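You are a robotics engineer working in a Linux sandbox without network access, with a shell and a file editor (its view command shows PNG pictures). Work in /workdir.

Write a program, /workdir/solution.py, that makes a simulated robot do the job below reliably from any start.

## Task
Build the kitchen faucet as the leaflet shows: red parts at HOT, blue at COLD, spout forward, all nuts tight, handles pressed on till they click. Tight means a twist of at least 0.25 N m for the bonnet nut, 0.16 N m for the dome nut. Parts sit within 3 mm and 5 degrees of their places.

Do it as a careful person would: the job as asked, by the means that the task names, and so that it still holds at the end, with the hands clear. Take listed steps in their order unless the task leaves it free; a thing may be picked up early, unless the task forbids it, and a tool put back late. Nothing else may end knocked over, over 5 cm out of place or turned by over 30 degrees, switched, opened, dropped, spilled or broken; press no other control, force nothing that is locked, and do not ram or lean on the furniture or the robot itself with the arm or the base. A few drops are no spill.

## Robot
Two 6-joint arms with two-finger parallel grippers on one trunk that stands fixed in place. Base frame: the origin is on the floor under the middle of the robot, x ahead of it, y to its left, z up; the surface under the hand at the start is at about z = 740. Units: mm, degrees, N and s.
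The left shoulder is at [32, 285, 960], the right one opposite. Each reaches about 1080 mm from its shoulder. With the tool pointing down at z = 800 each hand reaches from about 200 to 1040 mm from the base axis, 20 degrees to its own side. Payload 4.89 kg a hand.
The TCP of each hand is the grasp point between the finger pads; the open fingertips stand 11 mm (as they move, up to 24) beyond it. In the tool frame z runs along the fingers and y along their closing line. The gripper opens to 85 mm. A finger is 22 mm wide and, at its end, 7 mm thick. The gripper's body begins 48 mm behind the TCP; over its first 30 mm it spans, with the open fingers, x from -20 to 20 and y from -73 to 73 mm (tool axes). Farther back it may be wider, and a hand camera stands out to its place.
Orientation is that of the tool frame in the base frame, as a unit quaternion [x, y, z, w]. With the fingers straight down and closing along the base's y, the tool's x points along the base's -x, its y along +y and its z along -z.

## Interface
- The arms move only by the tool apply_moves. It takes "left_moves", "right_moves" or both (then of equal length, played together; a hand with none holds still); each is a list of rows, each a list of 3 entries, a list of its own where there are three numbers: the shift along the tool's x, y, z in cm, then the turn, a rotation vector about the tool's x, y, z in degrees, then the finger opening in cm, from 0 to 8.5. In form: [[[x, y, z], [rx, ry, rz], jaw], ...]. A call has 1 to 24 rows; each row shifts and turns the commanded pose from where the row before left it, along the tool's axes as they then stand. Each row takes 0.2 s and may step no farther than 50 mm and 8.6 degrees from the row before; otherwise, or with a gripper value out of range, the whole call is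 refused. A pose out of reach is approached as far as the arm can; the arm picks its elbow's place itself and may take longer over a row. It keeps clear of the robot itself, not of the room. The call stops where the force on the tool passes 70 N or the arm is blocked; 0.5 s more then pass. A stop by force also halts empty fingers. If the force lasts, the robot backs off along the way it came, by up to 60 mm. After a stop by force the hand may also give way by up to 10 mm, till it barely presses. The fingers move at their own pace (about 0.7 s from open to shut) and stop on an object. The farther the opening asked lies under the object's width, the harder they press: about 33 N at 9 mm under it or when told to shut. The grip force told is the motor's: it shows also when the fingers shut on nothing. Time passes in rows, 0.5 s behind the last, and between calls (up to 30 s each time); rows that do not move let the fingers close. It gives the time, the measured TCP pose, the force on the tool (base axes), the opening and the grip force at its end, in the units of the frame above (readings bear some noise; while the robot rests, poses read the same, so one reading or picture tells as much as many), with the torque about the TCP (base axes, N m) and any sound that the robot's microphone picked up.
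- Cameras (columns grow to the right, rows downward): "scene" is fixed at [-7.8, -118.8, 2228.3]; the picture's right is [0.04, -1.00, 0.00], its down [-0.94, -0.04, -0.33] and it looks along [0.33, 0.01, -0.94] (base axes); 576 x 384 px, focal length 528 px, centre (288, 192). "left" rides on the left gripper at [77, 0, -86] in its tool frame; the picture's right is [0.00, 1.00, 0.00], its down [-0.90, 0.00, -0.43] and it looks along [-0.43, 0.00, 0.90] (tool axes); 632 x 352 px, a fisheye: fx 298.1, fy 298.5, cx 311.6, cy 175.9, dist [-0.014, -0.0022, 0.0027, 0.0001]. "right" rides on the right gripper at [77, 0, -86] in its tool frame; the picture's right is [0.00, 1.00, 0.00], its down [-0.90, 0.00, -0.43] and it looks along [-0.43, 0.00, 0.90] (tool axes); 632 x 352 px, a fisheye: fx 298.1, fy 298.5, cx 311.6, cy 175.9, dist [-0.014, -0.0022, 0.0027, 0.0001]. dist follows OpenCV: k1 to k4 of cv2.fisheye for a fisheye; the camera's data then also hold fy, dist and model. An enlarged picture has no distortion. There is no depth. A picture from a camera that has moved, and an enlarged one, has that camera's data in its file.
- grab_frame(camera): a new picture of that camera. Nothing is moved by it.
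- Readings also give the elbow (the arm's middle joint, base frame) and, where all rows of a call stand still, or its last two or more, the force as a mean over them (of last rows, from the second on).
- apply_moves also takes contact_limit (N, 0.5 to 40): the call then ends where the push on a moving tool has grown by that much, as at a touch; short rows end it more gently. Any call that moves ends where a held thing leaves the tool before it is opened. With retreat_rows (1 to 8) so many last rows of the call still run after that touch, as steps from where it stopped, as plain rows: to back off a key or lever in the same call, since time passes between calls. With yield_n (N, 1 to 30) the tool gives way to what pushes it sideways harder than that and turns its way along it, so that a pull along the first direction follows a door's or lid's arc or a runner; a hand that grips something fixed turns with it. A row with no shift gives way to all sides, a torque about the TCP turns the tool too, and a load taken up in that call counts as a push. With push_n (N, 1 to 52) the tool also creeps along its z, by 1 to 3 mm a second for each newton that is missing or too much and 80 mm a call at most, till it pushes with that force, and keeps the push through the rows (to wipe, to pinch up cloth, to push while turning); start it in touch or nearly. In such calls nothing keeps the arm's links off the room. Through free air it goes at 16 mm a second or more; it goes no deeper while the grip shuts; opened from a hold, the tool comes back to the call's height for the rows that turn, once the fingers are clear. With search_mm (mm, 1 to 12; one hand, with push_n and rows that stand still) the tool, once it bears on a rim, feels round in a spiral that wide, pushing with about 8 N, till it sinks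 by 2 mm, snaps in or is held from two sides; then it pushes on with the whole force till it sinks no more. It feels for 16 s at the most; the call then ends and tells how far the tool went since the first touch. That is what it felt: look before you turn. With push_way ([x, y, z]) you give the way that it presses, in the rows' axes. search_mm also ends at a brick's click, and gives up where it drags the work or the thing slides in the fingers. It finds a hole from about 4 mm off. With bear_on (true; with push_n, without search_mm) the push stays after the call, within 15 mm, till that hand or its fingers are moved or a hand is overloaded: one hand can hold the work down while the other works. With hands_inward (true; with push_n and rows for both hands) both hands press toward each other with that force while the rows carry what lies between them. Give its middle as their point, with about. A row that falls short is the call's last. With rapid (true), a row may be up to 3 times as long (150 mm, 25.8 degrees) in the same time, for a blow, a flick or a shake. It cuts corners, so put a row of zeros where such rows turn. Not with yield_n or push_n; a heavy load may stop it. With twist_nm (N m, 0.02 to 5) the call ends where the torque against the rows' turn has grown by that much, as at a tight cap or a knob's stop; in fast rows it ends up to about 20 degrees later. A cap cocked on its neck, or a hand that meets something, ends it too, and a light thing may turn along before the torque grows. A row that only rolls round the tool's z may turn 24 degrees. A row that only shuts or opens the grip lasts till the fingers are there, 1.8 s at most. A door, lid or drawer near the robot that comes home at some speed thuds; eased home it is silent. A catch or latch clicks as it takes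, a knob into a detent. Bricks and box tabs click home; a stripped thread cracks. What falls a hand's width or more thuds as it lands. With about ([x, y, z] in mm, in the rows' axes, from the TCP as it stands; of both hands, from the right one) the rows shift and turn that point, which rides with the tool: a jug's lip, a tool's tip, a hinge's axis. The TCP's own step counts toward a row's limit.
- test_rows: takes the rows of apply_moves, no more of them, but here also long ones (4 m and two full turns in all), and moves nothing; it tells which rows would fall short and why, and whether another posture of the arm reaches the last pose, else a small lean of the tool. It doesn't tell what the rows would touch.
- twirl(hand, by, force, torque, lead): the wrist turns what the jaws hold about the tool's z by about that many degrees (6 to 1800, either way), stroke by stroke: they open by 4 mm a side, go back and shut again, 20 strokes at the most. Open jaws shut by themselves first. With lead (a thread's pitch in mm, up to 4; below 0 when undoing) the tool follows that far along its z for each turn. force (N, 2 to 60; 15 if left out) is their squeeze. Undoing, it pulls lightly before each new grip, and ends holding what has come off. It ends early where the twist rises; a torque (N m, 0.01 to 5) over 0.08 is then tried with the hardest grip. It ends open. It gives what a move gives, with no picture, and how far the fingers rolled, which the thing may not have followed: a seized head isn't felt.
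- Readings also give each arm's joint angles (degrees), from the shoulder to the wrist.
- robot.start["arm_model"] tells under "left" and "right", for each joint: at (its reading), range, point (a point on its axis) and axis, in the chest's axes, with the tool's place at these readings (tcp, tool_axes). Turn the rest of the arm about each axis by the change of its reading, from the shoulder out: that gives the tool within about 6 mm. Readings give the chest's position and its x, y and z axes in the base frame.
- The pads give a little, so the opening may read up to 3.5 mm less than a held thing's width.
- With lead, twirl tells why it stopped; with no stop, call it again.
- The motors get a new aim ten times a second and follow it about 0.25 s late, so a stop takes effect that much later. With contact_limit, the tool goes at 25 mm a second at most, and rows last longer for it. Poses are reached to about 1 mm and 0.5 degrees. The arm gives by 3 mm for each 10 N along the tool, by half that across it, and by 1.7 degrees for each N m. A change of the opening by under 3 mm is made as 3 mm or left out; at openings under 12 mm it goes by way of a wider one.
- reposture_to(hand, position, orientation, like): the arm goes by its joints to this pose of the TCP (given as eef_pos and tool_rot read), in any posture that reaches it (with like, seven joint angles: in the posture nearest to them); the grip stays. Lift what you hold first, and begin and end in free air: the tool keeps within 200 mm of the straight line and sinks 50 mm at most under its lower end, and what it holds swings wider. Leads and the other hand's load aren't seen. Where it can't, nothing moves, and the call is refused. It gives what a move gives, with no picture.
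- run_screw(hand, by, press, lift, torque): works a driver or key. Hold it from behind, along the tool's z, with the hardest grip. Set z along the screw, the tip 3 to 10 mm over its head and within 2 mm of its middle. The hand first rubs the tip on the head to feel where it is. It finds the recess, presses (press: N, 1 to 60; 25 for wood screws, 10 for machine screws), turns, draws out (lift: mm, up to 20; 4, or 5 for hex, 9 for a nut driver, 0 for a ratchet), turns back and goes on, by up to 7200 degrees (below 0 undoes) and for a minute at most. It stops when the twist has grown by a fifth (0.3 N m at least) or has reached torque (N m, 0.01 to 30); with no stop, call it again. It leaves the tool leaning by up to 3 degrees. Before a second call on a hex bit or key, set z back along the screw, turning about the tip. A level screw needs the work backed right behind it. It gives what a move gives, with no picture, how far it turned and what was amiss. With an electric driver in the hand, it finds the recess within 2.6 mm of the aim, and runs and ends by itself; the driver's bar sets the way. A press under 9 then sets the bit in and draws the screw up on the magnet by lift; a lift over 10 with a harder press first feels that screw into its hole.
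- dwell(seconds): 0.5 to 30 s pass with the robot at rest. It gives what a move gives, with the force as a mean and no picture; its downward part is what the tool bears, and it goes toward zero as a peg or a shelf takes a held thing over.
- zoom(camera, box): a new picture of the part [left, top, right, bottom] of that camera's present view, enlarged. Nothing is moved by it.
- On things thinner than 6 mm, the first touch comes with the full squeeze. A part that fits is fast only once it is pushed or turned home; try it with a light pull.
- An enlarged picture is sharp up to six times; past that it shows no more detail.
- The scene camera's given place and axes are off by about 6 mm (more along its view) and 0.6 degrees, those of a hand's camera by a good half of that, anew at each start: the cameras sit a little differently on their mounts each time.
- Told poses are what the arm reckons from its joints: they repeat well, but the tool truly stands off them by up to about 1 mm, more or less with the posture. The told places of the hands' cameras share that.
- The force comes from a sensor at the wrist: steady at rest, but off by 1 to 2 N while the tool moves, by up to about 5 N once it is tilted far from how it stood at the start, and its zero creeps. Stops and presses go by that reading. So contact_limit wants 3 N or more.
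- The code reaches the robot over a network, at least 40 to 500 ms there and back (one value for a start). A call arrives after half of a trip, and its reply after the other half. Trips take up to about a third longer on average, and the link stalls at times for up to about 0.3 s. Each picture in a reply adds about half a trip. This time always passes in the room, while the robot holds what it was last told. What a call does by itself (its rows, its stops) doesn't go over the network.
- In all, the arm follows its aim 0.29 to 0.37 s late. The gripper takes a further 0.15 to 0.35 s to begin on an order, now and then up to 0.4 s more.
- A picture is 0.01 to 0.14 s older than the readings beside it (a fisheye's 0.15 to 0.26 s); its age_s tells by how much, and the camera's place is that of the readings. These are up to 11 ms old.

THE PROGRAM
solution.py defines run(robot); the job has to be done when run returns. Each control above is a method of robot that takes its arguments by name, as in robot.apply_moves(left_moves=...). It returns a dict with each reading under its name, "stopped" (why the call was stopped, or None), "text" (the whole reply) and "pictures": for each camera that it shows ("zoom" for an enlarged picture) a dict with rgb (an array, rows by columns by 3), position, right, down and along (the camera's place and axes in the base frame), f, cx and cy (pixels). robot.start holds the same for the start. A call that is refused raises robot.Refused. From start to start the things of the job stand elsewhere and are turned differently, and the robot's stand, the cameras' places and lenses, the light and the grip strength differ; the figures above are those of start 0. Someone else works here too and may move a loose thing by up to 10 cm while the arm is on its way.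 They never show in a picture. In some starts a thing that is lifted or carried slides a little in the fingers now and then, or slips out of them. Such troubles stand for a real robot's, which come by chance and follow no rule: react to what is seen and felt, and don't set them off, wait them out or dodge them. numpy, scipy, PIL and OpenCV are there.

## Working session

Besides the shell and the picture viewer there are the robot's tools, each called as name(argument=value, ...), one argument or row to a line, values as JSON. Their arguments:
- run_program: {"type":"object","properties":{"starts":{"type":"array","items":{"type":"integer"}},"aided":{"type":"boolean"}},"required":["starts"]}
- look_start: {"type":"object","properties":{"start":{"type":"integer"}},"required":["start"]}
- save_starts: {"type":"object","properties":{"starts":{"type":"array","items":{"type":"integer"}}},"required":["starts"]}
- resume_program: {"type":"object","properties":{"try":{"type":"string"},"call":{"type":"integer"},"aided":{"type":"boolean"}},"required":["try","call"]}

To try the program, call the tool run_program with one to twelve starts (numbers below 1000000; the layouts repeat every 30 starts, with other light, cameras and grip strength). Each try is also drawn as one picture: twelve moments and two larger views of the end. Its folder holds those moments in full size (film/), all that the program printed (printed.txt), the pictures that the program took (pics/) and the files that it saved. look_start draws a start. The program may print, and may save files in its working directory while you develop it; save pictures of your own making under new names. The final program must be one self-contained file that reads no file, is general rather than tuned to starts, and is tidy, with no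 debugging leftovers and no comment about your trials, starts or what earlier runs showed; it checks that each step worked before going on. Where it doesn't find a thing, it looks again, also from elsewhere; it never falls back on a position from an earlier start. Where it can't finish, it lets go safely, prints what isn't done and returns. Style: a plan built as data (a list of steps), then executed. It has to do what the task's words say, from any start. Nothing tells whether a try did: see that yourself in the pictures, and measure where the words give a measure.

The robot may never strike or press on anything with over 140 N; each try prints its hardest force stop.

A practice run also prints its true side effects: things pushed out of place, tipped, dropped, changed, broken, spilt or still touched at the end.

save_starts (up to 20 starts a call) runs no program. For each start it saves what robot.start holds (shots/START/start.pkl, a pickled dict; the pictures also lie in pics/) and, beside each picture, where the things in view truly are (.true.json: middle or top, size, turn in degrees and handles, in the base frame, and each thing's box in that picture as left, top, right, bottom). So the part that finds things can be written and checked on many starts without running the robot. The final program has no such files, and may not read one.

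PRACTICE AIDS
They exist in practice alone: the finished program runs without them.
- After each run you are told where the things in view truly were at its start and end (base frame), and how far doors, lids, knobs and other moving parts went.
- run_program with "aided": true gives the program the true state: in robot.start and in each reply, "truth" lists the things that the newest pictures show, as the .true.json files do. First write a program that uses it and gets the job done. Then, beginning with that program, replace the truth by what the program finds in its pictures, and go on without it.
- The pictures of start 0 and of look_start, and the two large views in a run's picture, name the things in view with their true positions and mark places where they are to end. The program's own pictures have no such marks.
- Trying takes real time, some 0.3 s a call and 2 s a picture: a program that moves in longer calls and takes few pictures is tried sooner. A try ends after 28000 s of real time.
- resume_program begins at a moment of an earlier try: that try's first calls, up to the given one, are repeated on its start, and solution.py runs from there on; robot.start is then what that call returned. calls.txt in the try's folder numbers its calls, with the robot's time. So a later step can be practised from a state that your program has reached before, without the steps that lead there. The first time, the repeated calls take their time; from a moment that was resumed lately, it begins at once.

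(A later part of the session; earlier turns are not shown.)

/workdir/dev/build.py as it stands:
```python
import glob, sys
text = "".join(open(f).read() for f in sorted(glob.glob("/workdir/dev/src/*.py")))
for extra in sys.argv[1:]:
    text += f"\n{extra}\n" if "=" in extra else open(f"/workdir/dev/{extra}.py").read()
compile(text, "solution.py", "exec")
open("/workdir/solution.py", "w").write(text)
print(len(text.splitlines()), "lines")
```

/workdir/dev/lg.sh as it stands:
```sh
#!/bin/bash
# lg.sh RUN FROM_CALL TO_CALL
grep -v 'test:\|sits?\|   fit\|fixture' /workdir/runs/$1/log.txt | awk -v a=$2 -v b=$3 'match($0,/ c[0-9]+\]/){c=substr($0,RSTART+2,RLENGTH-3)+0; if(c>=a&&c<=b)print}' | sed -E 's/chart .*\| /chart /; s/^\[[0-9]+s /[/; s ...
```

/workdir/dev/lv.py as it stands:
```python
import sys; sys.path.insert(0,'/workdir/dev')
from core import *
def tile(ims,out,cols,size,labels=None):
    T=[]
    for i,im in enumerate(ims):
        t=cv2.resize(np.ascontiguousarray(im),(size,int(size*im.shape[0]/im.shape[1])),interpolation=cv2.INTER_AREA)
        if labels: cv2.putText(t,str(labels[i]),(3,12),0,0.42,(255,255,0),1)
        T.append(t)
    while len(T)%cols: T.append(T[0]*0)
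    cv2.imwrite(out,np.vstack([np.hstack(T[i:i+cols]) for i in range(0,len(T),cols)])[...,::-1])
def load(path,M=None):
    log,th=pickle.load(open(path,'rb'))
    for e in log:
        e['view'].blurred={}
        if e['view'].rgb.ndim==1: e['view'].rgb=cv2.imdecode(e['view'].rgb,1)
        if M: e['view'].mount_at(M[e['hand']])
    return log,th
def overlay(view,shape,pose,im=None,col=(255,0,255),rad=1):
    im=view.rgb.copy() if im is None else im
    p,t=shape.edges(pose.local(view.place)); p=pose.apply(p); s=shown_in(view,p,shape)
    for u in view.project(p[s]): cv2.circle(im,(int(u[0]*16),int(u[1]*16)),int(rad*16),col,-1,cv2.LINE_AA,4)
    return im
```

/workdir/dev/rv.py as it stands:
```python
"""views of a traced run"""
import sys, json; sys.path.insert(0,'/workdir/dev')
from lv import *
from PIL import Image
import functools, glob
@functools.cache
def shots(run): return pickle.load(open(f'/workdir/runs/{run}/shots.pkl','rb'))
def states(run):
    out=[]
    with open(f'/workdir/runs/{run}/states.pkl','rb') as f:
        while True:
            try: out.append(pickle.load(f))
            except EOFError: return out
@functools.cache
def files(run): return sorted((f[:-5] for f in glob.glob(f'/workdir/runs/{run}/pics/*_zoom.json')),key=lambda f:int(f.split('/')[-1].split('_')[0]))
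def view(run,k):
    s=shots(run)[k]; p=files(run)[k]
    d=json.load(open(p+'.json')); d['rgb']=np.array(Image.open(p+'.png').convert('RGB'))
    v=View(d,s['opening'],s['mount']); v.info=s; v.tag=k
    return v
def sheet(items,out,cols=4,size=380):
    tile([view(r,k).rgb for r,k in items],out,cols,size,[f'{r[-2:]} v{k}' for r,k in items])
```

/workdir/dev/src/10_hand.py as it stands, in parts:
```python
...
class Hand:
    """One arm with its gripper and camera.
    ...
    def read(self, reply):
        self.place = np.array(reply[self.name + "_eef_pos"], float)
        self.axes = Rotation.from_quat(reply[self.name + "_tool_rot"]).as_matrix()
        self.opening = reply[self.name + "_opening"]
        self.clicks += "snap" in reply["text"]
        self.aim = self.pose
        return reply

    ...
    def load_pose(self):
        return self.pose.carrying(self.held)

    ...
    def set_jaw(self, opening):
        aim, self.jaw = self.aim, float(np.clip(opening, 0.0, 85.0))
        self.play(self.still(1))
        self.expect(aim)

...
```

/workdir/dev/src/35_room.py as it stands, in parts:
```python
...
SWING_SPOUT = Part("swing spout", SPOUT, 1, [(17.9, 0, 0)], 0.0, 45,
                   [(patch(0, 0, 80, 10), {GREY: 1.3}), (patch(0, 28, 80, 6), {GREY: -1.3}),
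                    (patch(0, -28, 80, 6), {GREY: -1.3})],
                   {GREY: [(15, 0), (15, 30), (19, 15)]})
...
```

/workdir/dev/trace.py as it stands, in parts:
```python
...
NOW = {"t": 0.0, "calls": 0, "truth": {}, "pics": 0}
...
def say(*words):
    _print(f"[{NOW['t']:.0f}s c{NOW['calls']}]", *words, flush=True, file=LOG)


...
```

```bash
cd /workdir; cat > dev/drop2.py <<'EOF'


# ---------------------------------------------------------------- development: parts are let fall on purpose
_follow, DROPPED = Hand.follow, {}
RNG = np.random.default_rng()


def follow(hand, stops, *a, **k):
    step = NOW["step"]
    if hand.load and sys._getframe(1).f_code.co_name == "approach" and sys._getframe(3).f_code.co_name == "bring":
        DROPPED[step] = DROPPED.get(step, 0) + 1
        if DROPPED[step] == 1 and RNG.random() < (0.7 if hand.load is SWING_SPOUT else 0.3):
            rows = hand.rows(stops, 45.0)
            cut = int(RNG.integers(6, max(min(len(rows) - 2, 22), 7)))
            rows = rows[:cut - 2] + [[r[0], r[1], (hand.span + 12) / 10] for r in rows[cut - 2:cut + 2]]
            for first in range(0, len(rows), 24):
                hand.read(hand.robot.apply_moves(**{hand.name + "_moves": rows[first:first + 24]}))
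            say("  LET FALL", hand.load.name, "row", cut, hand.load_pose.place)
            hand.set_jaw(hand.jaw)
    return _follow(hand, stops, *a, **k)


Hand.follow = follow
EOF
python3 dev/build.py trace drop2 ATTEMPTS=6
```

```text
2095 lines
```

run_program(
  starts=[154,155,159,160,161,162,163,164],
  aided=true,
)

```text
start 154: the program ran to its end; ended at 1497 s after 873 calls; force stops 0; side effects: none; picture: runs/031_start154/film.png
truly, at the start (base frame, mm): faucet body middle [598.0, -31.0, 789.0], turned -88.0 degrees; seat washer middle [575.0, 169.0, 743.0], turned -144.0 degrees; hot cartridge middle [691.0, -252.0, 763.0], turned 101.0 degrees; valve cover middle [653.0, 205.0, 758.0], turned 169.0 degrees; seat washer middle [453.0, -72.0, 743.0], turned -178.0 degrees; cold cartridge middle [381.0, 373.0, 763.0], turned -108.0 degrees; valve cover middle [343.0, -292.0, 758.0], turned -62.0 degrees; slip ring middle [398.0, 74.0, 757.0], turned -86.0 degrees; swing spout middle [606.0, -357.0, 787.0], turned -112.0 degrees; slip ring middle [403.0, 4.0, 757.0], turned -86.0 degrees; bonnet nut middle [580.0, 205.0, 747.0], turned -103.0 degrees; hot handle middle [352.0, -158.0, 753.0], turned 75.0 degrees; bonnet nut middle [437.0, -191.0, 747.0], turned -8.0 degrees; cold handle middle [376.0, 222.0, 753.0], turned 101.0 degrees; dome nut middle [593.0, 419.0, 751.0], turned -21.0 degrees; spout rest middle [622.0, -325.0, 763.0], turned -95.0 degrees
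truly, at the end (base frame, mm): faucet body middle [598.0, -31.0, 789.0], turned -88.0 degrees; seat washer middle [602.0, -130.0, 797.0], turned -178.0 degrees; hot cartridge middle [594.0, 69.0, 823.0], turned 133.0 degrees; valve cover middle [594.0, 69.0, 808.0], turned 156.0 degrees; seat washer middle [595.0, 69.0, 797.0], turned -175.0 degrees; cold cartridge middle [602.0, -131.0, 823.0], turned -163.0 degrees; valve cover middle [603.0, -131.0, 808.0], turned -61.0 degrees; slip ring middle [598.0, -31.0, 827.0], turned -117.0 degrees; swing spout middle [519.0, -34.0, 830.0], turned -88.0 degrees; slip ring middle [599.0, -31.0, 792.0], turned -86.0 degrees; bonnet nut middle [595.0, 69.0, 812.0], turned -125.0 degrees; hot handle middle [594.0, 69.0, 845.0], turned 92.0 degrees; bonnet nut middle [602.0, -131.0, 812.0], turned -14.0 degrees; cold handle middle [602.0, -131.0, 845.0], turned 74.0 degrees; dome nut middle [598.0, -31.0, 840.0], turned -58.0 degrees; spout rest middle [622.0, -325.0, 763.0], turned -95.0 degrees
2 setbacks; The faucet is built.; real 2251 cpu 227 MB 468

start 155: the program ran to its end; ended at 2191 s after 1193 calls; force stops 0; side effects: none; picture: runs/031_start155/film.png
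truly, at the start (base frame, mm): faucet body middle [460.0, -13.0, 789.0], turned -88.0 degrees; seat washer middle [258.0, -52.0, 754.0], turned -7.0 degrees; hot cartridge middle [516.0, -212.0, 763.0], turned 180.0 degrees; valve cover middle [543.0, 303.0, 758.0], turned -104.0 degrees; seat washer middle [292.0, -395.0, 743.0], turned 177.0 degrees; cold cartridge middle [332.0, 83.0, 763.0], turned 0.0 degrees; valve cover middle [505.0, -288.0, 758.0], turned 88.0 degrees; slip ring middle [239.0, -22.0, 757.0], turned -85.0 degrees; swing spout middle [513.0, -515.0, 774.0], turned -22.0 degrees; slip ring middle [244.0, -92.0, 757.0], turned -85.0 degrees; bonnet nut middle [440.0, 231.0, 747.0], turned 29.0 degrees; hot handle middle [285.0, -317.0, 753.0], turned 98.0 degrees; bonnet nut middle [391.0, -278.0, 747.0], turned -140.0 degrees; cold handle middle [323.0, 347.0, 753.0], turned -147.0 degrees; dome nut middle [390.0, 348.0, 751.0], turned -99.0 degrees; leaflet middle [724.0, -106.0, 873.0], turned -73.0 degrees
truly, at the end (base frame, mm): faucet body middle [460.0, -13.0, 789.0], turned -88.0 degrees; seat washer middle [457.0, 87.0, 797.0], turned 3.0 degrees; hot cartridge middle [457.0, 87.0, 823.0], turned -38.0 degrees; valve cover middle [457.0, 87.0, 808.0], turned -96.0 degrees; seat washer middle [464.0, -113.0, 797.0], turned -139.0 degrees; cold cartridge middle [464.0, -112.0, 823.0], turned 2.0 degrees; valve cover middle [464.0, -111.0, 808.0], turned 105.0 degrees; slip ring middle [461.0, -13.0, 792.0], turned -68.0 degrees; swing spout middle [381.0, -16.0, 830.0], turned -87.0 degrees; slip ring middle [460.0, -13.0, 827.0], turned -117.0 degrees; bonnet nut middle [457.0, 87.0, 812.0], turned 1.0 degrees; hot handle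 middle [457.0, 87.0, 845.0], turned 142.0 degrees; bonnet nut middle [464.0, -113.0, 812.0], turned -129.0 degrees; cold handle middle [464.0, -112.0, 845.0], turned 156.0 degrees; dome nut middle [460.0, -13.0, 840.0], turned -138.0 degrees; spout rest middle [552.0, -422.0, 763.0], turned -98.0 degrees
6 setbacks; The faucet is built.; real 3129 cpu 420 MB 470

start 159: the program ran to its end; ended at 2574 s after 1391 calls; force stops 0; side effects: none; picture: runs/031_start159/film.png
truly, at the start (base frame, mm): faucet body middle [474.0, 16.0, 789.0], turned -92.0 degrees; seat washer middle [490.0, 333.0, 743.0], turned -170.0 degrees; hot cartridge middle [345.0, -60.0, 763.0], turned -168.0 degrees; valve cover middle [535.0, 243.0, 758.0], turned -124.0 degrees; seat washer middle [481.0, -187.0, 743.0], turned 8.0 degrees; cold cartridge middle [299.0, 374.0, 763.0], turned -105.0 degrees; valve cover middle [545.0, -279.0, 758.0], turned 65.0 degrees; slip ring middle [270.0, 142.0, 757.0], turned -90.0 degrees; swing spout middle [406.0, -370.0, 755.0], turned 137.0 degrees; slip ring middle [269.0, 72.0, 757.0], turned -90.0 degrees; bonnet nut middle [407.0, 289.0, 747.0], turned -112.0 degrees; hot handle middle [289.0, -245.0, 753.0], turned -83.0 degrees; bonnet nut middle [394.0, -217.0, 747.0], turned 150.0 degrees; cold handle middle [251.0, 309.0, 753.0], turned -119.0 degrees; dome nut middle [342.0, 454.0, 751.0], turned 163.0 degrees; leaflet middle [730.0, 72.0, 873.0], turned -86.0 degrees
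truly, at the end (base frame, mm): faucet body middle [474.0, 16.0, 789.0], turned -92.0 degrees; seat washer middle [478.0, 115.0, 797.0], turned 171.0 degrees; hot cartridge middle [478.0, 115.0, 823.0], turned -155.0 degrees; valve cover middle [479.0, 115.0, 808.0], turned -142.0 degrees; seat washer middle [470.0, -85.0, 797.0], turned 33.0 degrees; cold cartridge middle [470.0, -85.0, 823.0], turned -167.0 degrees; valve cover middle [470.0, -85.0, 808.0], turned 123.0 degrees; slip ring middle [474.0, 16.0, 827.0], turned -121.0 degrees; swing spout middle [394.0, 18.0, 830.0], turned -91.0 degrees; slip ring middle [474.0, 15.0, 792.0], turned -110.0 degrees; bonnet nut middle [478.0, 116.0, 812.0], turned -135.0 degrees; hot handle middle [478.0, 115.0, 845.0], turned -126.0 degrees; bonnet nut middle [470.0, -84.0, 812.0], turned 153.0 degrees; cold handle middle [470.0, -85.0, 845.0], turned -152.0 degrees; dome nut middle [474.0, 16.0, 840.0], turned 94.0 degrees; spout rest middle [475.0, -410.0, 763.0], turned -80.0 degrees
7 setbacks; The faucet is built.; real 3546 cpu 432 MB 478

start 160: the program ran to its end; ended at 1753 s after 1023 calls; force stops 0; side effects: none; picture: runs/031_start160/film.png
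truly, at the start (base frame, mm): faucet body middle [545.0, 16.0, 789.0], turned -92.0 degrees; seat washer middle [398.0, 130.0, 743.0], turned -114.0 degrees; hot cartridge middle [341.0, -407.0, 763.0], turned -41.0 degrees; valve cover middle [501.0, 460.0, 758.0], turned -96.0 degrees; seat washer middle [440.0, 251.0, 743.0], turned -133.0 degrees; cold cartridge middle [323.0, 385.0, 763.0], turned -156.0 degrees; valve cover middle [683.0, -225.0, 758.0], turned 103.0 degrees; slip ring middle [302.0, 151.0, 757.0], turned -89.0 degrees; swing spout middle [489.0, -300.0, 766.0], turned -10.0 degrees; slip ring middle [303.0, 81.0, 757.0], turned -89.0 degrees; bonnet nut middle [595.0, 267.0, 747.0], turned 70.0 degrees; hot handle middle [303.0, -204.0, 753.0], turned -99.0 degrees; bonnet nut middle [334.0, -88.0, 747.0], turned 95.0 degrees; cold handle middle [389.0, 321.0, 753.0], turned -51.0 degrees; dome nut middle [652.0, 359.0, 751.0], turned 143.0 degrees; spout rest middle [493.0, -336.0, 763.0], turned -96.0 degrees
truly, at the end (base frame, mm): faucet body middle [545.0, 17.0, 789.0], turned -92.0 degrees; seat washer middle [548.0, 117.0, 797.0], turned -110.0 degrees; hot cartridge middle [548.0, 116.0, 823.0], turned 18.0 degrees; valve cover middle [548.0, 116.0, 808.0], turned -23.0 degrees; seat washer middle [542.0, -84.0, 797.0], turned -170.0 degrees; cold cartridge middle [542.0, -84.0, 823.0], turned -157.0 degrees; valve cover middle [542.0, -83.0, 808.0], turned 117.0 degrees; slip ring middle [545.0, 16.0, 827.0], turned -32.0 degrees; swing spout middle [466.0, 19.0, 830.0], turned -92.0 degrees; slip ring middle [546.0, 16.0, 792.0], turned -79.0 degrees; bonnet nut middle [548.0, 116.0, 812.0], turned 44.0 degrees; hot handle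 middle [548.0, 116.0, 845.0], turned -87.0 degrees; bonnet nut middle [542.0, -83.0, 812.0], turned 101.0 degrees; cold handle middle [542.0, -84.0, 845.0], turned -98.0 degrees; dome nut middle [545.0, 17.0, 840.0], turned 104.0 degrees; spout rest middle [493.0, -336.0, 763.0], turned -96.0 degrees
4 setbacks; The faucet is built.; real 2610 cpu 292 MB 476

start 161: the program ran to its end; ended at 1972 s after 1134 calls; force stops 0; side effects: none; picture: runs/031_start161/film.png
truly, at the start (base frame, mm): faucet body middle [527.0, -46.0, 789.0], turned -91.0 degrees; seat washer middle [311.0, -129.0, 758.0], turned 36.0 degrees; hot cartridge middle [375.0, -252.0, 763.0], turned -68.0 degrees; valve cover middle [581.0, 185.0, 758.0], turned -169.0 degrees; seat washer middle [403.0, -353.0, 743.0], turned -140.0 degrees; cold cartridge middle [339.0, 224.0, 763.0], turned -64.0 degrees; valve cover middle [492.0, -267.0, 758.0], turned 90.0 degrees; slip ring middle [299.0, -32.0, 757.0], turned -84.0 degrees; swing spout middle [456.0, -535.0, 768.0], turned -85.0 degrees; slip ring middle [307.0, -101.0, 757.0], turned -83.0 degrees; bonnet nut middle [401.0, 147.0, 747.0], turned 98.0 degrees; hot handle middle [293.0, -398.0, 753.0], turned 172.0 degrees; bonnet nut middle [424.0, -320.0, 747.0], turned -117.0 degrees; cold handle middle [421.0, 225.0, 753.0], turned 16.0 degrees; dome nut middle [456.0, 317.0, 751.0], turned -118.0 degrees; spout rest middle [529.0, -471.0, 763.0], turned -99.0 degrees
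truly, at the end (base frame, mm): faucet body middle [527.0, -45.0, 789.0], turned -91.0 degrees; seat washer middle [529.0, 55.0, 797.0], turned 43.0 degrees; hot cartridge middle [529.0, 54.0, 823.0], turned 59.0 degrees; valve cover middle [529.0, 54.0, 808.0], turned -79.0 degrees; seat washer middle [526.0, -145.0, 797.0], turned -101.0 degrees; cold cartridge middle [526.0, -146.0, 823.0], turned -92.0 degrees; valve cover middle [526.0, -146.0, 808.0], turned 134.0 degrees; slip ring middle [528.0, -45.0, 792.0], turned -62.0 degrees; swing spout middle [448.0, -44.0, 830.0], turned -91.0 degrees; slip ring middle [528.0, -46.0, 827.0], turned -90.0 degrees; bonnet nut middle [529.0, 55.0, 812.0], turned 80.0 degrees; hot handle middle [529.0, 54.0, 845.0], turned -133.0 degrees; bonnet nut middle [526.0, -145.0, 812.0], turned -98.0 degrees; cold handle middle [526.0, -146.0, 845.0], turned -16.0 degrees; dome nut middle [527.0, -45.0, 840.0], turned -146.0 degrees; spout rest middle [528.0, -469.0, 763.0], turned -100.0 degrees
5 setbacks; The faucet is built.; real 3073 cpu 296 MB 476

start 162: the program ran to its end; ended at 2410 s after 1374 calls; force stops 0; side effects: none; picture: runs/031_start162/film.png
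truly, at the start (base frame, mm): faucet body middle [506.0, -44.0, 789.0], turned -99.0 degrees; seat washer middle [229.0, 275.0, 743.0], turned 38.0 degrees; hot cartridge middle [500.0, -350.0, 763.0], turned 94.0 degrees; valve cover middle [430.0, 207.0, 758.0], turned -88.0 degrees; seat washer middle [326.0, -100.0, 743.0], turned -128.0 degrees; cold cartridge middle [364.0, 89.0, 763.0], turned 146.0 degrees; valve cover middle [639.0, -258.0, 758.0], turned -3.0 degrees; slip ring middle [234.0, -43.0, 757.0], turned -89.0 degrees; swing spout middle [451.0, -518.0, 766.0], turned 107.0 degrees; slip ring middle [236.0, -113.0, 757.0], turned -89.0 degrees; bonnet nut middle [585.0, 193.0, 747.0], turned 140.0 degrees; hot handle middle [250.0, -320.0, 753.0], turned -73.0 degrees; bonnet nut middle [376.0, -302.0, 747.0], turned -86.0 degrees; cold handle middle [319.0, 155.0, 753.0], turned 6.0 degrees; dome nut middle [522.0, 306.0, 751.0], turned -22.0 degrees; leaflet middle [730.0, 39.0, 873.0], turned -91.0 degrees
truly, at the end (base frame, mm): faucet body middle [506.0, -44.0, 789.0], turned -99.0 degrees; hot cartridge middle [523.0, 54.0, 823.0], turned 129.0 degrees; valve cover middle [523.0, 53.0, 808.0], turned 7.0 degrees; seat washer middle [490.0, -143.0, 797.0], turned 150.0 degrees; cold cartridge middle [490.0, -143.0, 823.0], turned 122.0 degrees; valve cover middle [490.0, -143.0, 808.0], turned 93.0 degrees; slip ring middle [507.0, -45.0, 792.0], turned -116.0 degrees; swing spout middle [428.0, -31.0, 830.0], turned -100.0 degrees; slip ring middle [506.0, -45.0, 827.0], turned -100.0 degrees; bonnet nut middle [523.0, 54.0, 812.0], turned 122.0 degrees; hot handle middle [523.0, 54.0, 845.0], turned 155.0 degrees; bonnet nut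 middle [490.0, -143.0, 812.0], turned -78.0 degrees; cold handle middle [490.0, -143.0, 845.0], turned 25.0 degrees; dome nut middle [506.0, -44.0, 840.0], turned -58.0 degrees; spout rest middle [452.0, -435.0, 763.0], turned -90.0 degrees
6 setbacks; The faucet is built.; real 3360 cpu 456 MB 480

start 163: the program ran to its end; ended at 2104 s after 1095 calls; force stops 0; side effects: none; picture: runs/031_start163/film.png
truly, at the start (base frame, mm): faucet body middle [493.0, -22.0, 789.0], turned -90.0 degrees; seat washer middle [418.0, 244.0, 743.0], turned -39.0 degrees; hot cartridge middle [639.0, -226.0, 763.0], turned -2.0 degrees; valve cover middle [515.0, 227.0, 758.0], turned -38.0 degrees; seat washer middle [273.0, 114.0, 743.0], turned -176.0 degrees; cold cartridge middle [519.0, 354.0, 763.0], turned 104.0 degrees; valve cover middle [452.0, -268.0, 758.0], turned -30.0 degrees; slip ring middle [306.0, -78.0, 757.0], turned -91.0 degrees; swing spout middle [544.0, -480.0, 766.0], turned 77.0 degrees; slip ring middle [305.0, -148.0, 757.0], turned -91.0 degrees; bonnet nut middle [350.0, 109.0, 747.0], turned 80.0 degrees; hot handle middle [333.0, -315.0, 753.0], turned -132.0 degrees; bonnet nut middle [539.0, -255.0, 747.0], turned -35.0 degrees; cold handle middle [366.0, 362.0, 753.0], turned 155.0 degrees; dome nut middle [645.0, 315.0, 751.0], turned 31.0 degrees; spout rest middle [520.0, -424.0, 763.0], turned -104.0 degrees
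truly, at the end (base frame, mm): faucet body middle [493.0, -22.0, 789.0], turned -90.0 degrees; seat washer middle [492.0, -122.0, 797.0], turned -65.0 degrees; hot cartridge middle [493.0, 78.0, 823.0], turned 29.0 degrees; valve cover middle [493.0, 78.0, 808.0], turned -53.0 degrees; seat washer middle [493.0, 78.0, 797.0], turned 174.0 degrees; cold cartridge middle [493.0, -122.0, 823.0], turned 59.0 degrees; valve cover middle [494.0, -121.0, 808.0], turned -86.0 degrees; slip ring middle [493.0, -22.0, 792.0], turned -77.0 degrees; swing spout middle [413.0, -22.0, 830.0], turned -90.0 degrees; slip ring middle [493.0, -22.0, 827.0], turned -104.0 degrees; bonnet nut middle [492.0, 78.0, 812.0], turned 66.0 degrees; hot handle middle [493.0, 78.0, 845.0], turned -80.0 degrees; bonnet nut middle [493.0, -122.0, 812.0], turned -28.0 degrees; cold handle middle [493.0, -122.0, 845.0], turned 93.0 degrees; dome nut middle [493.0, -22.0, 840.0], turned -3.0 degrees; spout rest middle [520.0, -427.0, 763.0], turned -106.0 degrees
5 setbacks; The faucet is built.; real 2858 cpu 284 MB 470

start 164: the program ran to its end; ended at 2519 s after 1426 calls; force stops 0; side effects: none; picture: runs/031_start164/film.png
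truly, at the start (base frame, mm): faucet body middle [503.0, 16.0, 789.0], turned -77.0 degrees; seat washer middle [339.0, 17.0, 743.0], turned -178.0 degrees; hot cartridge middle [591.0, -262.0, 763.0], turned 89.0 degrees; valve cover middle [343.0, 209.0, 758.0], turned -37.0 degrees; seat washer middle [351.0, -245.0, 743.0], turned 79.0 degrees; cold cartridge middle [290.0, 417.0, 763.0], turned -128.0 degrees; valve cover middle [492.0, -225.0, 758.0], turned 87.0 degrees; slip ring middle [256.0, 53.0, 757.0], turned -94.0 degrees; swing spout middle [470.0, -459.0, 775.0], turned -78.0 degrees; slip ring middle [250.0, -17.0, 757.0], turned -94.0 degrees; bonnet nut middle [422.0, 231.0, 747.0], turned -155.0 degrees; hot handle middle [337.0, -318.0, 753.0], turned 48.0 degrees; bonnet nut middle [311.0, -157.0, 747.0], turned 167.0 degrees; cold handle middle [316.0, 325.0, 753.0], turned -90.0 degrees; dome nut middle [535.0, 317.0, 751.0], turned 50.0 degrees; leaflet middle [728.0, -104.0, 873.0], turned -91.0 degrees
truly, at the end (base frame, mm): faucet body middle [503.0, 16.0, 789.0], turned -77.0 degrees; seat washer middle [481.0, 113.0, 797.0], turned -176.0 degrees; hot cartridge middle [481.0, 113.0, 823.0], turned 132.0 degrees; valve cover middle [482.0, 113.0, 808.0], turned -98.0 degrees; seat washer middle [526.0, -82.0, 797.0], turned 161.0 degrees; cold cartridge middle [526.0, -81.0, 823.0], turned 156.0 degrees; valve cover middle [525.0, -81.0, 808.0], turned 130.0 degrees; slip ring middle [503.0, 16.0, 827.0], turned -136.0 degrees; swing spout middle [426.0, -2.0, 830.0], turned -76.0 degrees; slip ring middle [504.0, 16.0, 792.0], turned -94.0 degrees; bonnet nut middle [481.0, 114.0, 812.0], turned -178.0 degrees; hot handle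 middle [481.0, 113.0, 845.0], turned 62.0 degrees; bonnet nut middle [525.0, -81.0, 812.0], turned 170.0 degrees; cold handle middle [526.0, -81.0, 845.0], turned -138.0 degrees; dome nut middle [503.0, 16.0, 840.0], turned 20.0 degrees; spout rest middle [504.0, -430.0, 763.0], turned -122.0 degrees
9 setbacks; The faucet is built.; real 3581 cpu 511 MB 464
```

```bash
cd /workdir; grep -E "!!" runs/031_*/log.txt | grep -v "slipped out\|is built" | cut -c1-170; echo; grep -E "LET FALL|!!|sits |==|inspect|set down" runs/031_start162/log.txt | sed -n 1,26p | cut -c1-150; echo; grep -o "rest\[[^]]*\][0-9.]*" runs/031_start164/log.txt | paste -sd' '; grep -E "LET FALL|!!" runs/031_start164/log.txt | cut -c1-150
```

```text
runs/031_start154/log.txt:[484s c326] !! mount the cold cartridge at COLD: the cold cartridge is no longer where it was seen
runs/031_start155/log.txt:[414s c253] !! mount the hot cartridge at HOT: the hot cartridge is no longer where it was seen
runs/031_start159/log.txt:[1626s c879] !! mount the slip ring at POST: the fingers do not hold the slip ring
runs/031_start160/log.txt:[421s c301] !! mount the cold cartridge at COLD: the cold cartridge does not sit right
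runs/031_start164/log.txt:[1706s c965] !! mount the slip ring at POST: the fingers do not hold the slip ring
runs/031_start164/log.txt:[2026s c1170] !! mount the slip ring at POST: the fingers are stopped short of the slip ring
runs/031_start164/log.txt:[2130s c1239] !! mount the slip ring at POST: the fingers are stopped short of the slip ring

[0s c0] == look over the table
[46s c38] == calibrate the left camera
[95s c63] == calibrate the right camera
[136s c89] == chart the table
[136s c89] == mount the seat washer at HOT
[149s c95]   inspect [326.  -99.8 740.4] tilt 0.0 m 0.96 true [326.0, -100.0, 743.0] tilt 0 
[162s c103]   LET FALL seat washer row 10 [501.   37.7 828.5]
[163s c104] !! mount the seat washer at HOT: the seat washer slipped out of the right hand
[239s c161]   inspect [528.2  51.6 788.6] tilt 0.0 m 0.00 true [378.0, -20.0, 750.0] tilt 90 
[239s c161]   sits False true [378.0, -20.0, 750.0] tilt 90 
[251s c167]   inspect [376.9 -16.7 749.7] tilt 90.0 m 0.93 true [378.0, -20.0, 750.0] tilt 90 
[284s c178]   set down [ 638.1 -367.7  740. ] tilt 0.0 m 0.00 tool tilt 40 yaw -60 
[297s c186]   inspect [229.  275.6 739.8] tilt 0.0 m 0.97 true [229.0, 275.0, 743.0] tilt 0 
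[323s c203]   set down [309.1 255.6 740. ] tilt 0.0 m 0.00 tool tilt 20 yaw 0 
[329s c209]   inspect [309.4 255.  739.9] tilt 0.0 m 0.99 true [310.0, 254.0, 743.0] tilt 0 
[359s c233]   sits True true [523.0, 54.0, 797.0] tilt 0 
[359s c233] == mount the seat washer at COLD
[371s c240]   inspect [ 637.1 -366.   740.1] tilt 0.0 m 0.97 true [637.0, -366.0, 743.0] tilt 180 
[402s c266]   sits True true [490.0, -143.0, 797.0] tilt 180 
[402s c266] == mount the hot cartridge at HOT
[408s c272]   inspect [ 499.7 -349.7  739.7] tilt 0.0 m 0.80 true [500.0, -350.0, 763.0] tilt 0 (cpu 11)
[452s c298]   sits True true [523.0, 54.0, 823.0] tilt 0 
[452s c298] == mount the cold cartridge at COLD
[458s c304]   inspect [363.7  89.3 739.5] tilt 0.0 m 0.86 true [364.0, 89.0, 763.0] tilt 0 
[489s c330]   sits True true [490.0, -143.0, 823.0] tilt 0 
[489s c330] == mount the bonnet nut at HOT

rest[ 508. -426.]0.71 rest[ 504. -428.]0.71 rest[ 504. -428.]0.65 rest[ 504. -428.]0.72 rest[ 504. -428.]0.67 rest[ 504. -428.]0.70 rest[ 504. -428.]0.73 rest[ 504. -428.]0.64 rest[ 504. -428.]0.71 rest[ 504. -428.]0.84 rest[ 504. -428.]0.82 rest[ 504. -428.]0.85
[202s c133]   LET FALL seat washer row 9 [ 504.4 -101.5  827.7]
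[203s c134] !! mount the seat washer at COLD: the seat washer slipped out of the right hand
[426s c267] !! mount the cold cartridge at COLD: the cold cartridge slipped out of the left hand
[1039s c554]   LET FALL hot handle row 12 [425.8 -48.7 831.3]
[1040s c555] !! mount the hot handle at HOT: the hot handle slipped out of the right hand
[1436s c773]   LET FALL cold handle row 8 [394.5 173.4 853.1]
[1437s c774] !! mount the cold handle at COLD: the cold handle slipped out of the left hand
[1606s c896]   LET FALL slip ring row 10 [474.3  12.3 852.2]
[1608s c897] !! mount the slip ring at POST: the slip ring slipped out of the left hand
[1706s c965] !! mount the slip ring at POST: the fingers do not hold the slip ring
[1924s c1101]   LET FALL slip ring row 9 [420.6  28.6 861.6]
[1925s c1102] !! mount the slip ring at POST: the slip ring slipped out of the right hand
[2026s c1170] !! mount the slip ring at POST: the fingers are stopped short of the slip ring
[2130s c1239] !! mount the slip ring at POST: the fingers are stopped short of the slip ring
[2519s c1426] !! The faucet is built.
```

```bash
cd /workdir; dev/lg.sh 031_start160 275 375 | cut -c1-160; echo; dev/lg.sh 031_start159 868 950 | cut -c1-160| grep -v chart; echo; dev/lg.sh 031_start164 955 1330 | cut -c1-160 | grep -v "chart\|watch\|test:"
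```

```text
[c278] seat [541.2 -83.8 790 ] yaw -47 v81 
[c280] watch [538.7 -79.9 804.7] tilt 5.2 m 0.48 held [-1 0.3 58.2] v82 
[c282] watch [540.5 -79.7 812.6] tilt 7.6 m 0.58 held [ 1.5 2.8 63.3] v83 
[c284] watch [543.1 -80.5 812.9] tilt 5.8 m 0.53 held [ 1.5 6.8 67.5] v84 
[c287] watch [541.3 -83.8 799.3] tilt 0.0 m 0.51 held [ 1.5 6.2 67.6] v85 
[c287] lower ok [541.3 -83.8 799.3] 
[c301] inspect [538.3 -80.9 798.2] tilt 0.0 m 0.00 true [426.0, -17.0, 755.0] tilt 74 (cpu 11)
[c301] sits False true [426.0, -17.0, 755.0] tilt 74 (cpu 12)
[c301] !! mount the cold cartridge at COLD: the cold cartridge does not sit right
[c344] chart swing_spout[ 506 -219.]0.70 hot_handle[ 304 -204.]1.19 cold_handle[390 320.]1.14 bonnet_nut[332 -90.]0.97 bonnet_nut[594 266.]0.96 cold_c
[c356] inspect [542.6 -85.3 795.3] tilt 0.0 m 0.00 true [426.0, -17.0, 755.0] tilt 74 (cpu 12)
[c356] sits False true [426.0, -17.0, 755.0] tilt 74 (cpu 13)
[c362] inspect [419.6 3.3 748.2] tilt 74.5 m 0.90 true [426.0, -17.0, 755.0] tilt 74 (cpu 10)
[c365] last [419.6 4 748.2] tilt 74.5 m 0.92 moved 0.7 v108 
[c368] straddle right [419.5 3.5 749.1] tilt 74.5 m 0.76 tool [426.8 -32.5 774 ] yaw -59 tilt 47 jaw 28 v108 
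[c370] grasp open 13.7 held [ 7.8 -0.1 43.7] m 1.00 slant 30 able ['left', 'right'] (cpu 10)
[c375] set down [ 386.3 -452.5 740 ] tilt 0.0 m 0.00 tool tilt 30 yaw -80 

[c872] inspect [361.2 40.2 739.7] tilt 0.0 m 0.95 true [361.0, 40.0, 742.0] tilt 180 
[c875] last [361.2 40.4 739.7] tilt 0.0 m 0.93 moved 0.2 v251 
[c877] straddle right [361.2 40.3 739.8] tilt 0.0 m 0.91 tool [361.4 40 764.7] yaw 0 tilt 0 jaw 50 v251 
[c878] stop: apply_moves stopped in row 1 (right hand): the held thing left the tool; the commanded pose is now the measured one
[c879] !! mount the slip ring at POST: the fingers do not hold the slip ring
[c936] inspect [486.7 9.5 817.3] tilt 67.1 m 0.47 true [362.0, 46.0, 742.0] tilt 180 
[c936] sits False true [362.0, 46.0, 742.0] tilt 180 
[c942] inspect [362.1 46.7 739.6] tilt 0.0 m 0.95 true [362.0, 46.0, 742.0] tilt 180 
[c946] last [362.3 46.4 739.6] tilt 0.0 m 0.94 moved 0.3 v270 
[c947] straddle right [362.2 46.6 739.4] tilt 0.0 m 0.94 tool [358.8 48 763.6] yaw 165 tilt 0 jaw 50 v270 
[c949] grasp open 36.0 held [ 3.7 -0.1 24 ] m 0.86 slant 0 able ['left', 'right'] 

[c959] inspect [392.9 4.3 739.9] tilt 0.0 m 0.92 true [393.0, 4.0, 742.0] tilt 0 
[c962] last [392.9 4.2 739.9] tilt 0.0 m 0.95 moved 0.1 v277 
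[c963] straddle right [392.8 4.3 740 ] tilt 0.0 m 0.91 tool [392.9 4.2 765.1] yaw -0 tilt 0 jaw 50 v277 
[c965] !! mount the slip ring at POST: the fingers do not hold the slip ring
[c1022] inspect [515.2 34.7 808.3] tilt 70.6 m 0.42 true [393.0, 2.0, 742.0] tilt 0 
[c1022] sits False true [393.0, 2.0, 742.0] tilt 0 
[c1028] inspect [393.1 2.6 739.8] tilt 0.0 m 0.92 true [393.0, 2.0, 742.0] tilt 0 
[c1031] last [393.2 2.4 739.8] tilt 0.0 m 0.92 moved 0.2 v296 
[c1032] straddle right [393.1 2.5 739.8] tilt 0.0 m 0.91 tool [386.7 -3.1 764.1] yaw 45 tilt 0 jaw 50 v296 
[c1034] grasp open 34.7 held [-8.6 0.1 24.3] m 0.76 slant 0 able ['left', 'right'] 
[c1039] seat [502.4 16.4 790 ] yaw 43 v298 
[c1044] lower ok [502.8 16.4 791.9] 
[c1052] sits True true [503.0, 16.0, 792.0] tilt 0 
[c1052] == clear the way for the spout
[c1052] == mount the swing spout at POST
[c1058] inspect [ 554.5 -440.8 759.6] tilt 17.6 m 0.89 true [470.0, -459.0, 775.0] tilt 17 (cpu 10)
[c1062] last [ 554.7 -441.3 759.6] tilt 17.6 m 1.22 moved 0.5 v305 
[c1063] straddle right [ 554.6 -441 759.9] tilt 17.7 m 0.97 tool [ 475.1 -456.5 781.6] yaw -167 tilt 18 jaw 32 v305 
[c1065] grasp open 17.9 held [70.6 -1.1 44.8] m 0.83 slant 0 able ['left', 'right'] (cpu 15)
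[c1072] seat [502.6 16.3 790 ] yaw -167 v307 
[c1079] lower ok [501.8 16.7 794.6] 
[c1087] sits True true [425.0, -2.0, 829.0] tilt 3 
[c1087] == mount the slip ring at POST
[c1093] inspect [255.5 52.7 754.7] tilt 0.0 m 0.86 true [256.0, 53.0, 757.0] tilt 0 
[c1096] last [255.2 52.6 754.7] tilt 0.0 m 0.95 moved 0.3 v315 
[c1097] straddle right [255.4 52.7 754.6] tilt 0.0 m 0.84 tool [256.1 52.9 777.4] yaw 90 tilt 0 jaw 50 v315 
[c1099] grasp open 36.1 held [ 0.2 0.3 22.9] m 0.73 slant 0 able ['left', 'right'] 
[c1101] heard: thud
[c1101] LET FALL slip ring row 9 [420.6 28.6 861.6]
[c1102] !! mount the slip ring at POST: the slip ring slipped out of the right hand
[c1158] inspect [479.9 -20.4 798.8] tilt 83.5 m 0.55 true [503.0, 16.0, 792.0] tilt 2 
[c1158] sits False true [503.0, 16.0, 792.0] tilt 2 
[c1164] inspect [368.1 32.9 739.7] tilt 0.0 m 0.94 true [369.0, 33.0, 742.0] tilt 180 
[c1167] last [368.2 32.9 739.7] tilt 0.0 m 0.93 moved 0.1 v335 
[c1170] !! mount the slip ring at POST: the fingers are stopped short of the slip ring
[c1227] inspect [518.7 6.2 824.2] tilt 68.3 m 0.33 true [504.0, 16.0, 792.0] tilt 2 
[c1227] sits False true [504.0, 16.0, 792.0] tilt 2 
[c1233] inspect [368.2 32.9 740.1] tilt 0.0 m 0.94 true [369.0, 33.0, 742.0] tilt 180 
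[c1236] last [368.4 33 740.1] tilt 0.0 m 0.92 moved 0.2 v354 
[c1239] !! mount the slip ring at POST: the fingers are stopped short of the slip ring
[c1296] inspect [499.6 13.2 832.3] tilt 12.0 m 0.33 true [504.0, 16.0, 792.0] tilt 2 
[c1296] sits False true [504.0, 16.0, 792.0] tilt 2 
[c1302] inspect [368.3 33 739.6] tilt 0.0 m 0.94 true [369.0, 33.0, 742.0] tilt 180 
[c1305] last [368.4 32.5 739.6] tilt 0.0 m 0.86 moved 0.5 v373 
[c1306] straddle right [368.2 32.9 740.1] tilt 0.0 m 0.88 tool [368.2 33.1 765 ] yaw -75 tilt 10 jaw 50 v373 (cpu 27)
[c1308] grasp open 35.6 held [ 3.8 0.1 24.6] m 0.80 slant 10 able ['left', 'right'] (cpu 28)
[c1313] seat [502.7 16.3 790 ] yaw -92 v375 
[c1320] lower ok [502.6 16.6 826 ] 
[c1328] sits True true [503.0, 16.0, 827.0] tilt 177 
[c1328] == mount the dome nut at POST
```

```bash
cd /workdir; dev/lg.sh 031_start160 255 280 | cut -c1-160; grep -E "^(27[0-9]|28[0-9]) " runs/031_start160/moves.txt | cut -c1-170; echo;  grep -E "^(116[5-9]|1170|123[5-9]) " runs/031_start164/moves.txt | cut -c1-200; grep -E "^(96[2-5]) " runs/031_start164/moves.txt | cut -c1-200;  grep -E "^(87[5-9]) " runs/031_start159/moves.txt | cut -c1-200; python3 - <<'EOF'
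import sys; sys.path.insert(0,'/workdir/dev')
from rv import *
sheet([('031_start160',79),('031_start160',80),('031_start160',82),('031_start160',85),('031_start164',335),('031_start164',354),('031_start164',277),('031_start159',251)],'/tmp/a.png',4,420)
EOF
```

```text
[c256] sits True true [548.0, 116.0, 823.0] tilt 0 
[c256] == mount the cold cartridge at COLD
[c264] inspect [322.6 384.7 739.6] tilt 0.0 m 0.73 true [323.0, 385.0, 763.0] tilt 0 (cpu 10)
[c267] last [322.7 384.8 739.6] tilt 0.0 m 0.86 moved 0.1 v79 
[c268] straddle left [322.6 384.8 739.7] tilt 0.0 m 0.79 tool [326.1 385.9 784.5] yaw 15 tilt 10 jaw 28 v79 
[c270] grasp open 13.7 held [-4 -0.5 44.8] m 0.87 slant 10 able ['left', 'right'] (cpu 12)
[c272] LET FALL cold cartridge row 16 [492.3 20.9 833.5]
[c278] seat [541.2 -83.8 790 ] yaw -47 v81 
[c280] watch [538.7 -79.9 804.7] tilt 5.2 m 0.48 held [-1 0.3 58.2] v82 
270 view 80 left place [325.7 385.1 784.6] aim [326.1 385.8 784.2]
272 388.2 left 18 aim [495.7  18.5 878.1] off [0.  0.1 0.2] jaw 8.5 25.6 F [-0.1, -0.4, -0.1] 0.0  
273 389.5 left 1 aim [495.7  18.6 878.3] off [0.  0.  0.1] jaw 8.5 9.6 F [0.2, -0.4, -0.6] 0.0  
274 394.9 left 24 aim [459.3  97.2 845.2] off [-0.  -0.  -0.2] jaw 8.5 9.6 F [-0.2, 0.8, -1.0] 0.1  
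275 397.6 left 10 aim [543.3 -86.6 885. ] off [ 0.5 -0.  -0.5] jaw 8.5 9.6 F [0.6, 0.2, -0.9] 0.0  
277 399.4 left 5 aim [ 568.6 -113.3  878.1] off [-0.6  0.3  0.1] jaw 8.5 9.6 F [0.3, -0.2, -0.3] 0.0  
278 view 81 left place [ 567.6 -113.4  878.2] aim [ 568.3 -113.2  878.2]
279 401.8 left 7 aim [544.1 -86.3 861.8] off [ 0.5 -0.5  0.4] jaw 8.5 9.6 F [0.7, 0.3, -0.4] 0.1  
280 view 82 left place [544.  -87.2 862.1] aim [544.4 -86.5 862. ]
281 403.7 left 5 aim [552.1 -92.  873.6] off [ 0.1 -0.1 -0. ] jaw 8.5 9.6 F [-0.2, 0.6, -0.5] 0.1  
282 view 83 left place [551.9 -92.7 873.5] aim [552.1 -92.  873.6]
283 405.5 left 4 aim [560.7 -97.4 875.7] off [ 0.1 -0.1  0.4] jaw 8.5 9.6 F [0.1, -0.4, -0.7] 0.0  
284 view 84 left place [560.8 -98.  876. ] aim [560.7 -97.5 875.8]
285 407.2 left 4 aim [ 565.2 -101.4  877.9] off [-0.3  0.2  0.3] jaw 8.5 9.6 F [-0.5, -0.8, -0.4] 0.1  
286 409.1 left 6 aim [ 565.1 -101.3  860.7] off [ 0.7  0.3 -0.5] jaw 8.5 9.6 F [-0.6, -1.2, -0.6] 0.0 {'contact_limit': 4.0} 
287 view 85 left place [ 565.4 -101.4  860.2] aim [ 565.3 -101.2  860.6]
288 410.5 left 1 aim [ 565.3 -101.2  860.6] off [ 0.5  0.2 -0.3] jaw 23.0 23.6 F [-0.6, -1.0, -0.3] 0.1  
289 412.1 left 5 aim [ 584.  -109.1  900.7] off [ 0.4  0.4 -0.3] jaw 23.0 23.6 F [-0.6, 0.0, -0.4] 0.1  

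1166 2020.3 right 18 aim [366.1  40.7 804.1] off [ 0.   0.1 -0.2] jaw 50.0 49.9 F [-0.1, 0.5, 1.3] 0.0  
1167 view 335 right place [365.7  40.8 803.9] aim [366.1  40.8 803.9]
1168 2023.7 right 14 aim [366.1  40.7 764.2] off [ 0.1  0.  13.2] jaw 50.0 49.9 F [-0.8, 0.9, 2.9] 0.1 {'contact_limit': 6.0} stopped in row 12 (right hand): the force on the tool changed by as mu
1169 2025.0 right 5 aim [366.1  40.7 764.2] off [ 0.1 -0.1 13. ] jaw 50.0 49.9 F [-0.1, 0.9, 2.1] 0.1 {'contact_limit': 6.0} stopped in row 3 (right hand): the force on the tool changed by as muc
1170 2026.1 right 5 aim [366.1  40.7 764.2] off [-0.2  0.  13. ] jaw 50.0 49.9 F [-1.3, 1.4, 1.7] 0.0 {'contact_limit': 6.0} stopped in row 2 (right hand): the force on the tool changed by as muc
1235 2124.1 right 18 aim [366.1  40.6 804.5] off [ 0.5 -0.1 -0.2] jaw 50.0 49.9 F [-0.9, 0.8, 1.5] 0.1  
1236 view 354 right place [366.5  40.6 804.3] aim [366.5  40.5 804.4]
1237 2127.5 right 14 aim [366.2  40.6 764.4] off [ 0.6 -0.1 12.9] jaw 50.0 49.9 F [-0.4, 1.9, 2.6] 0.1 {'contact_limit': 6.0} stopped in row 12 (right hand): the force on the tool changed by as mu
1238 2128.8 right 5 aim [366.2  40.6 764.4] off [ 0.7 -0.3 12.5] jaw 50.0 49.9 F [-0.5, 1.6, 3.2] 0.1 {'contact_limit': 6.0} stopped in row 3 (right hand): the force on the tool changed by as muc
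1239 2130.1 right 5 aim [366.2  40.6 764.4] off [ 0.4 -0.  12.3] jaw 50.0 49.9 F [0.2, 2.0, 2.6] 0.1 {'contact_limit': 6.0} stopped in row 3 (right hand): the force on the tool changed by as muc
962 view 277 right place [392.3   4.4 804.5] aim [392.6   4.7 804.2]
963 1702.5 right 14 aim [392.8   4.3 764.4] off [ 0.1 -0.1  0.7] jaw 50.0 50.4 F [-0.6, 1.5, 0.5] 0.0 {'contact_limit': 6.0} 
964 1704.0 right 1 aim [392.9   4.3 764.6] off [0.3 0.1 2.9] jaw 30.5 30.4 F [-1.7, 1.6, 5.2] 0.1  
965 1705.8 right 1 aim [393.2   4.4 767.5] off [-0.1 -0.1  0. ] jaw 43.0 43.2 F [-0.7, 1.0, -0.5] 0.1  
875 view 251 right place [362.2  40.2 804. ] aim [361.7  40.1 803.9]
876 1621.7 right 14 aim [361.2  40.3 764.2] off [ 1.2 -0.1  0.8] jaw 50.0 50.4 F [0.1, -0.3, 0.1] 0.0 {'contact_limit': 6.0} 
877 1622.8 right 1 aim [361.2  40.3 764.2] off [ 0.2 -0.3  0.5] jaw 50.0 50.4 F [0.1, 0.0, 0.1] 0.1 {'contact_limit': 6.0} 
878 1624.9 right 1 aim [361.2  40.2 764.3] off [0.4 0.1 3.3] jaw 30.5 28.8 F [0.0, -0.3, -0.2] 0.0  stopped in row 1 (right hand): the held thing left the tool; the comma
879 1626.2 right 1 aim [361.6  40.3 767.6] off [ 0.1  0.1 -0.1] jaw 43.0 43.2 F [0.3, -0.2, -0.2] 0.1  
```

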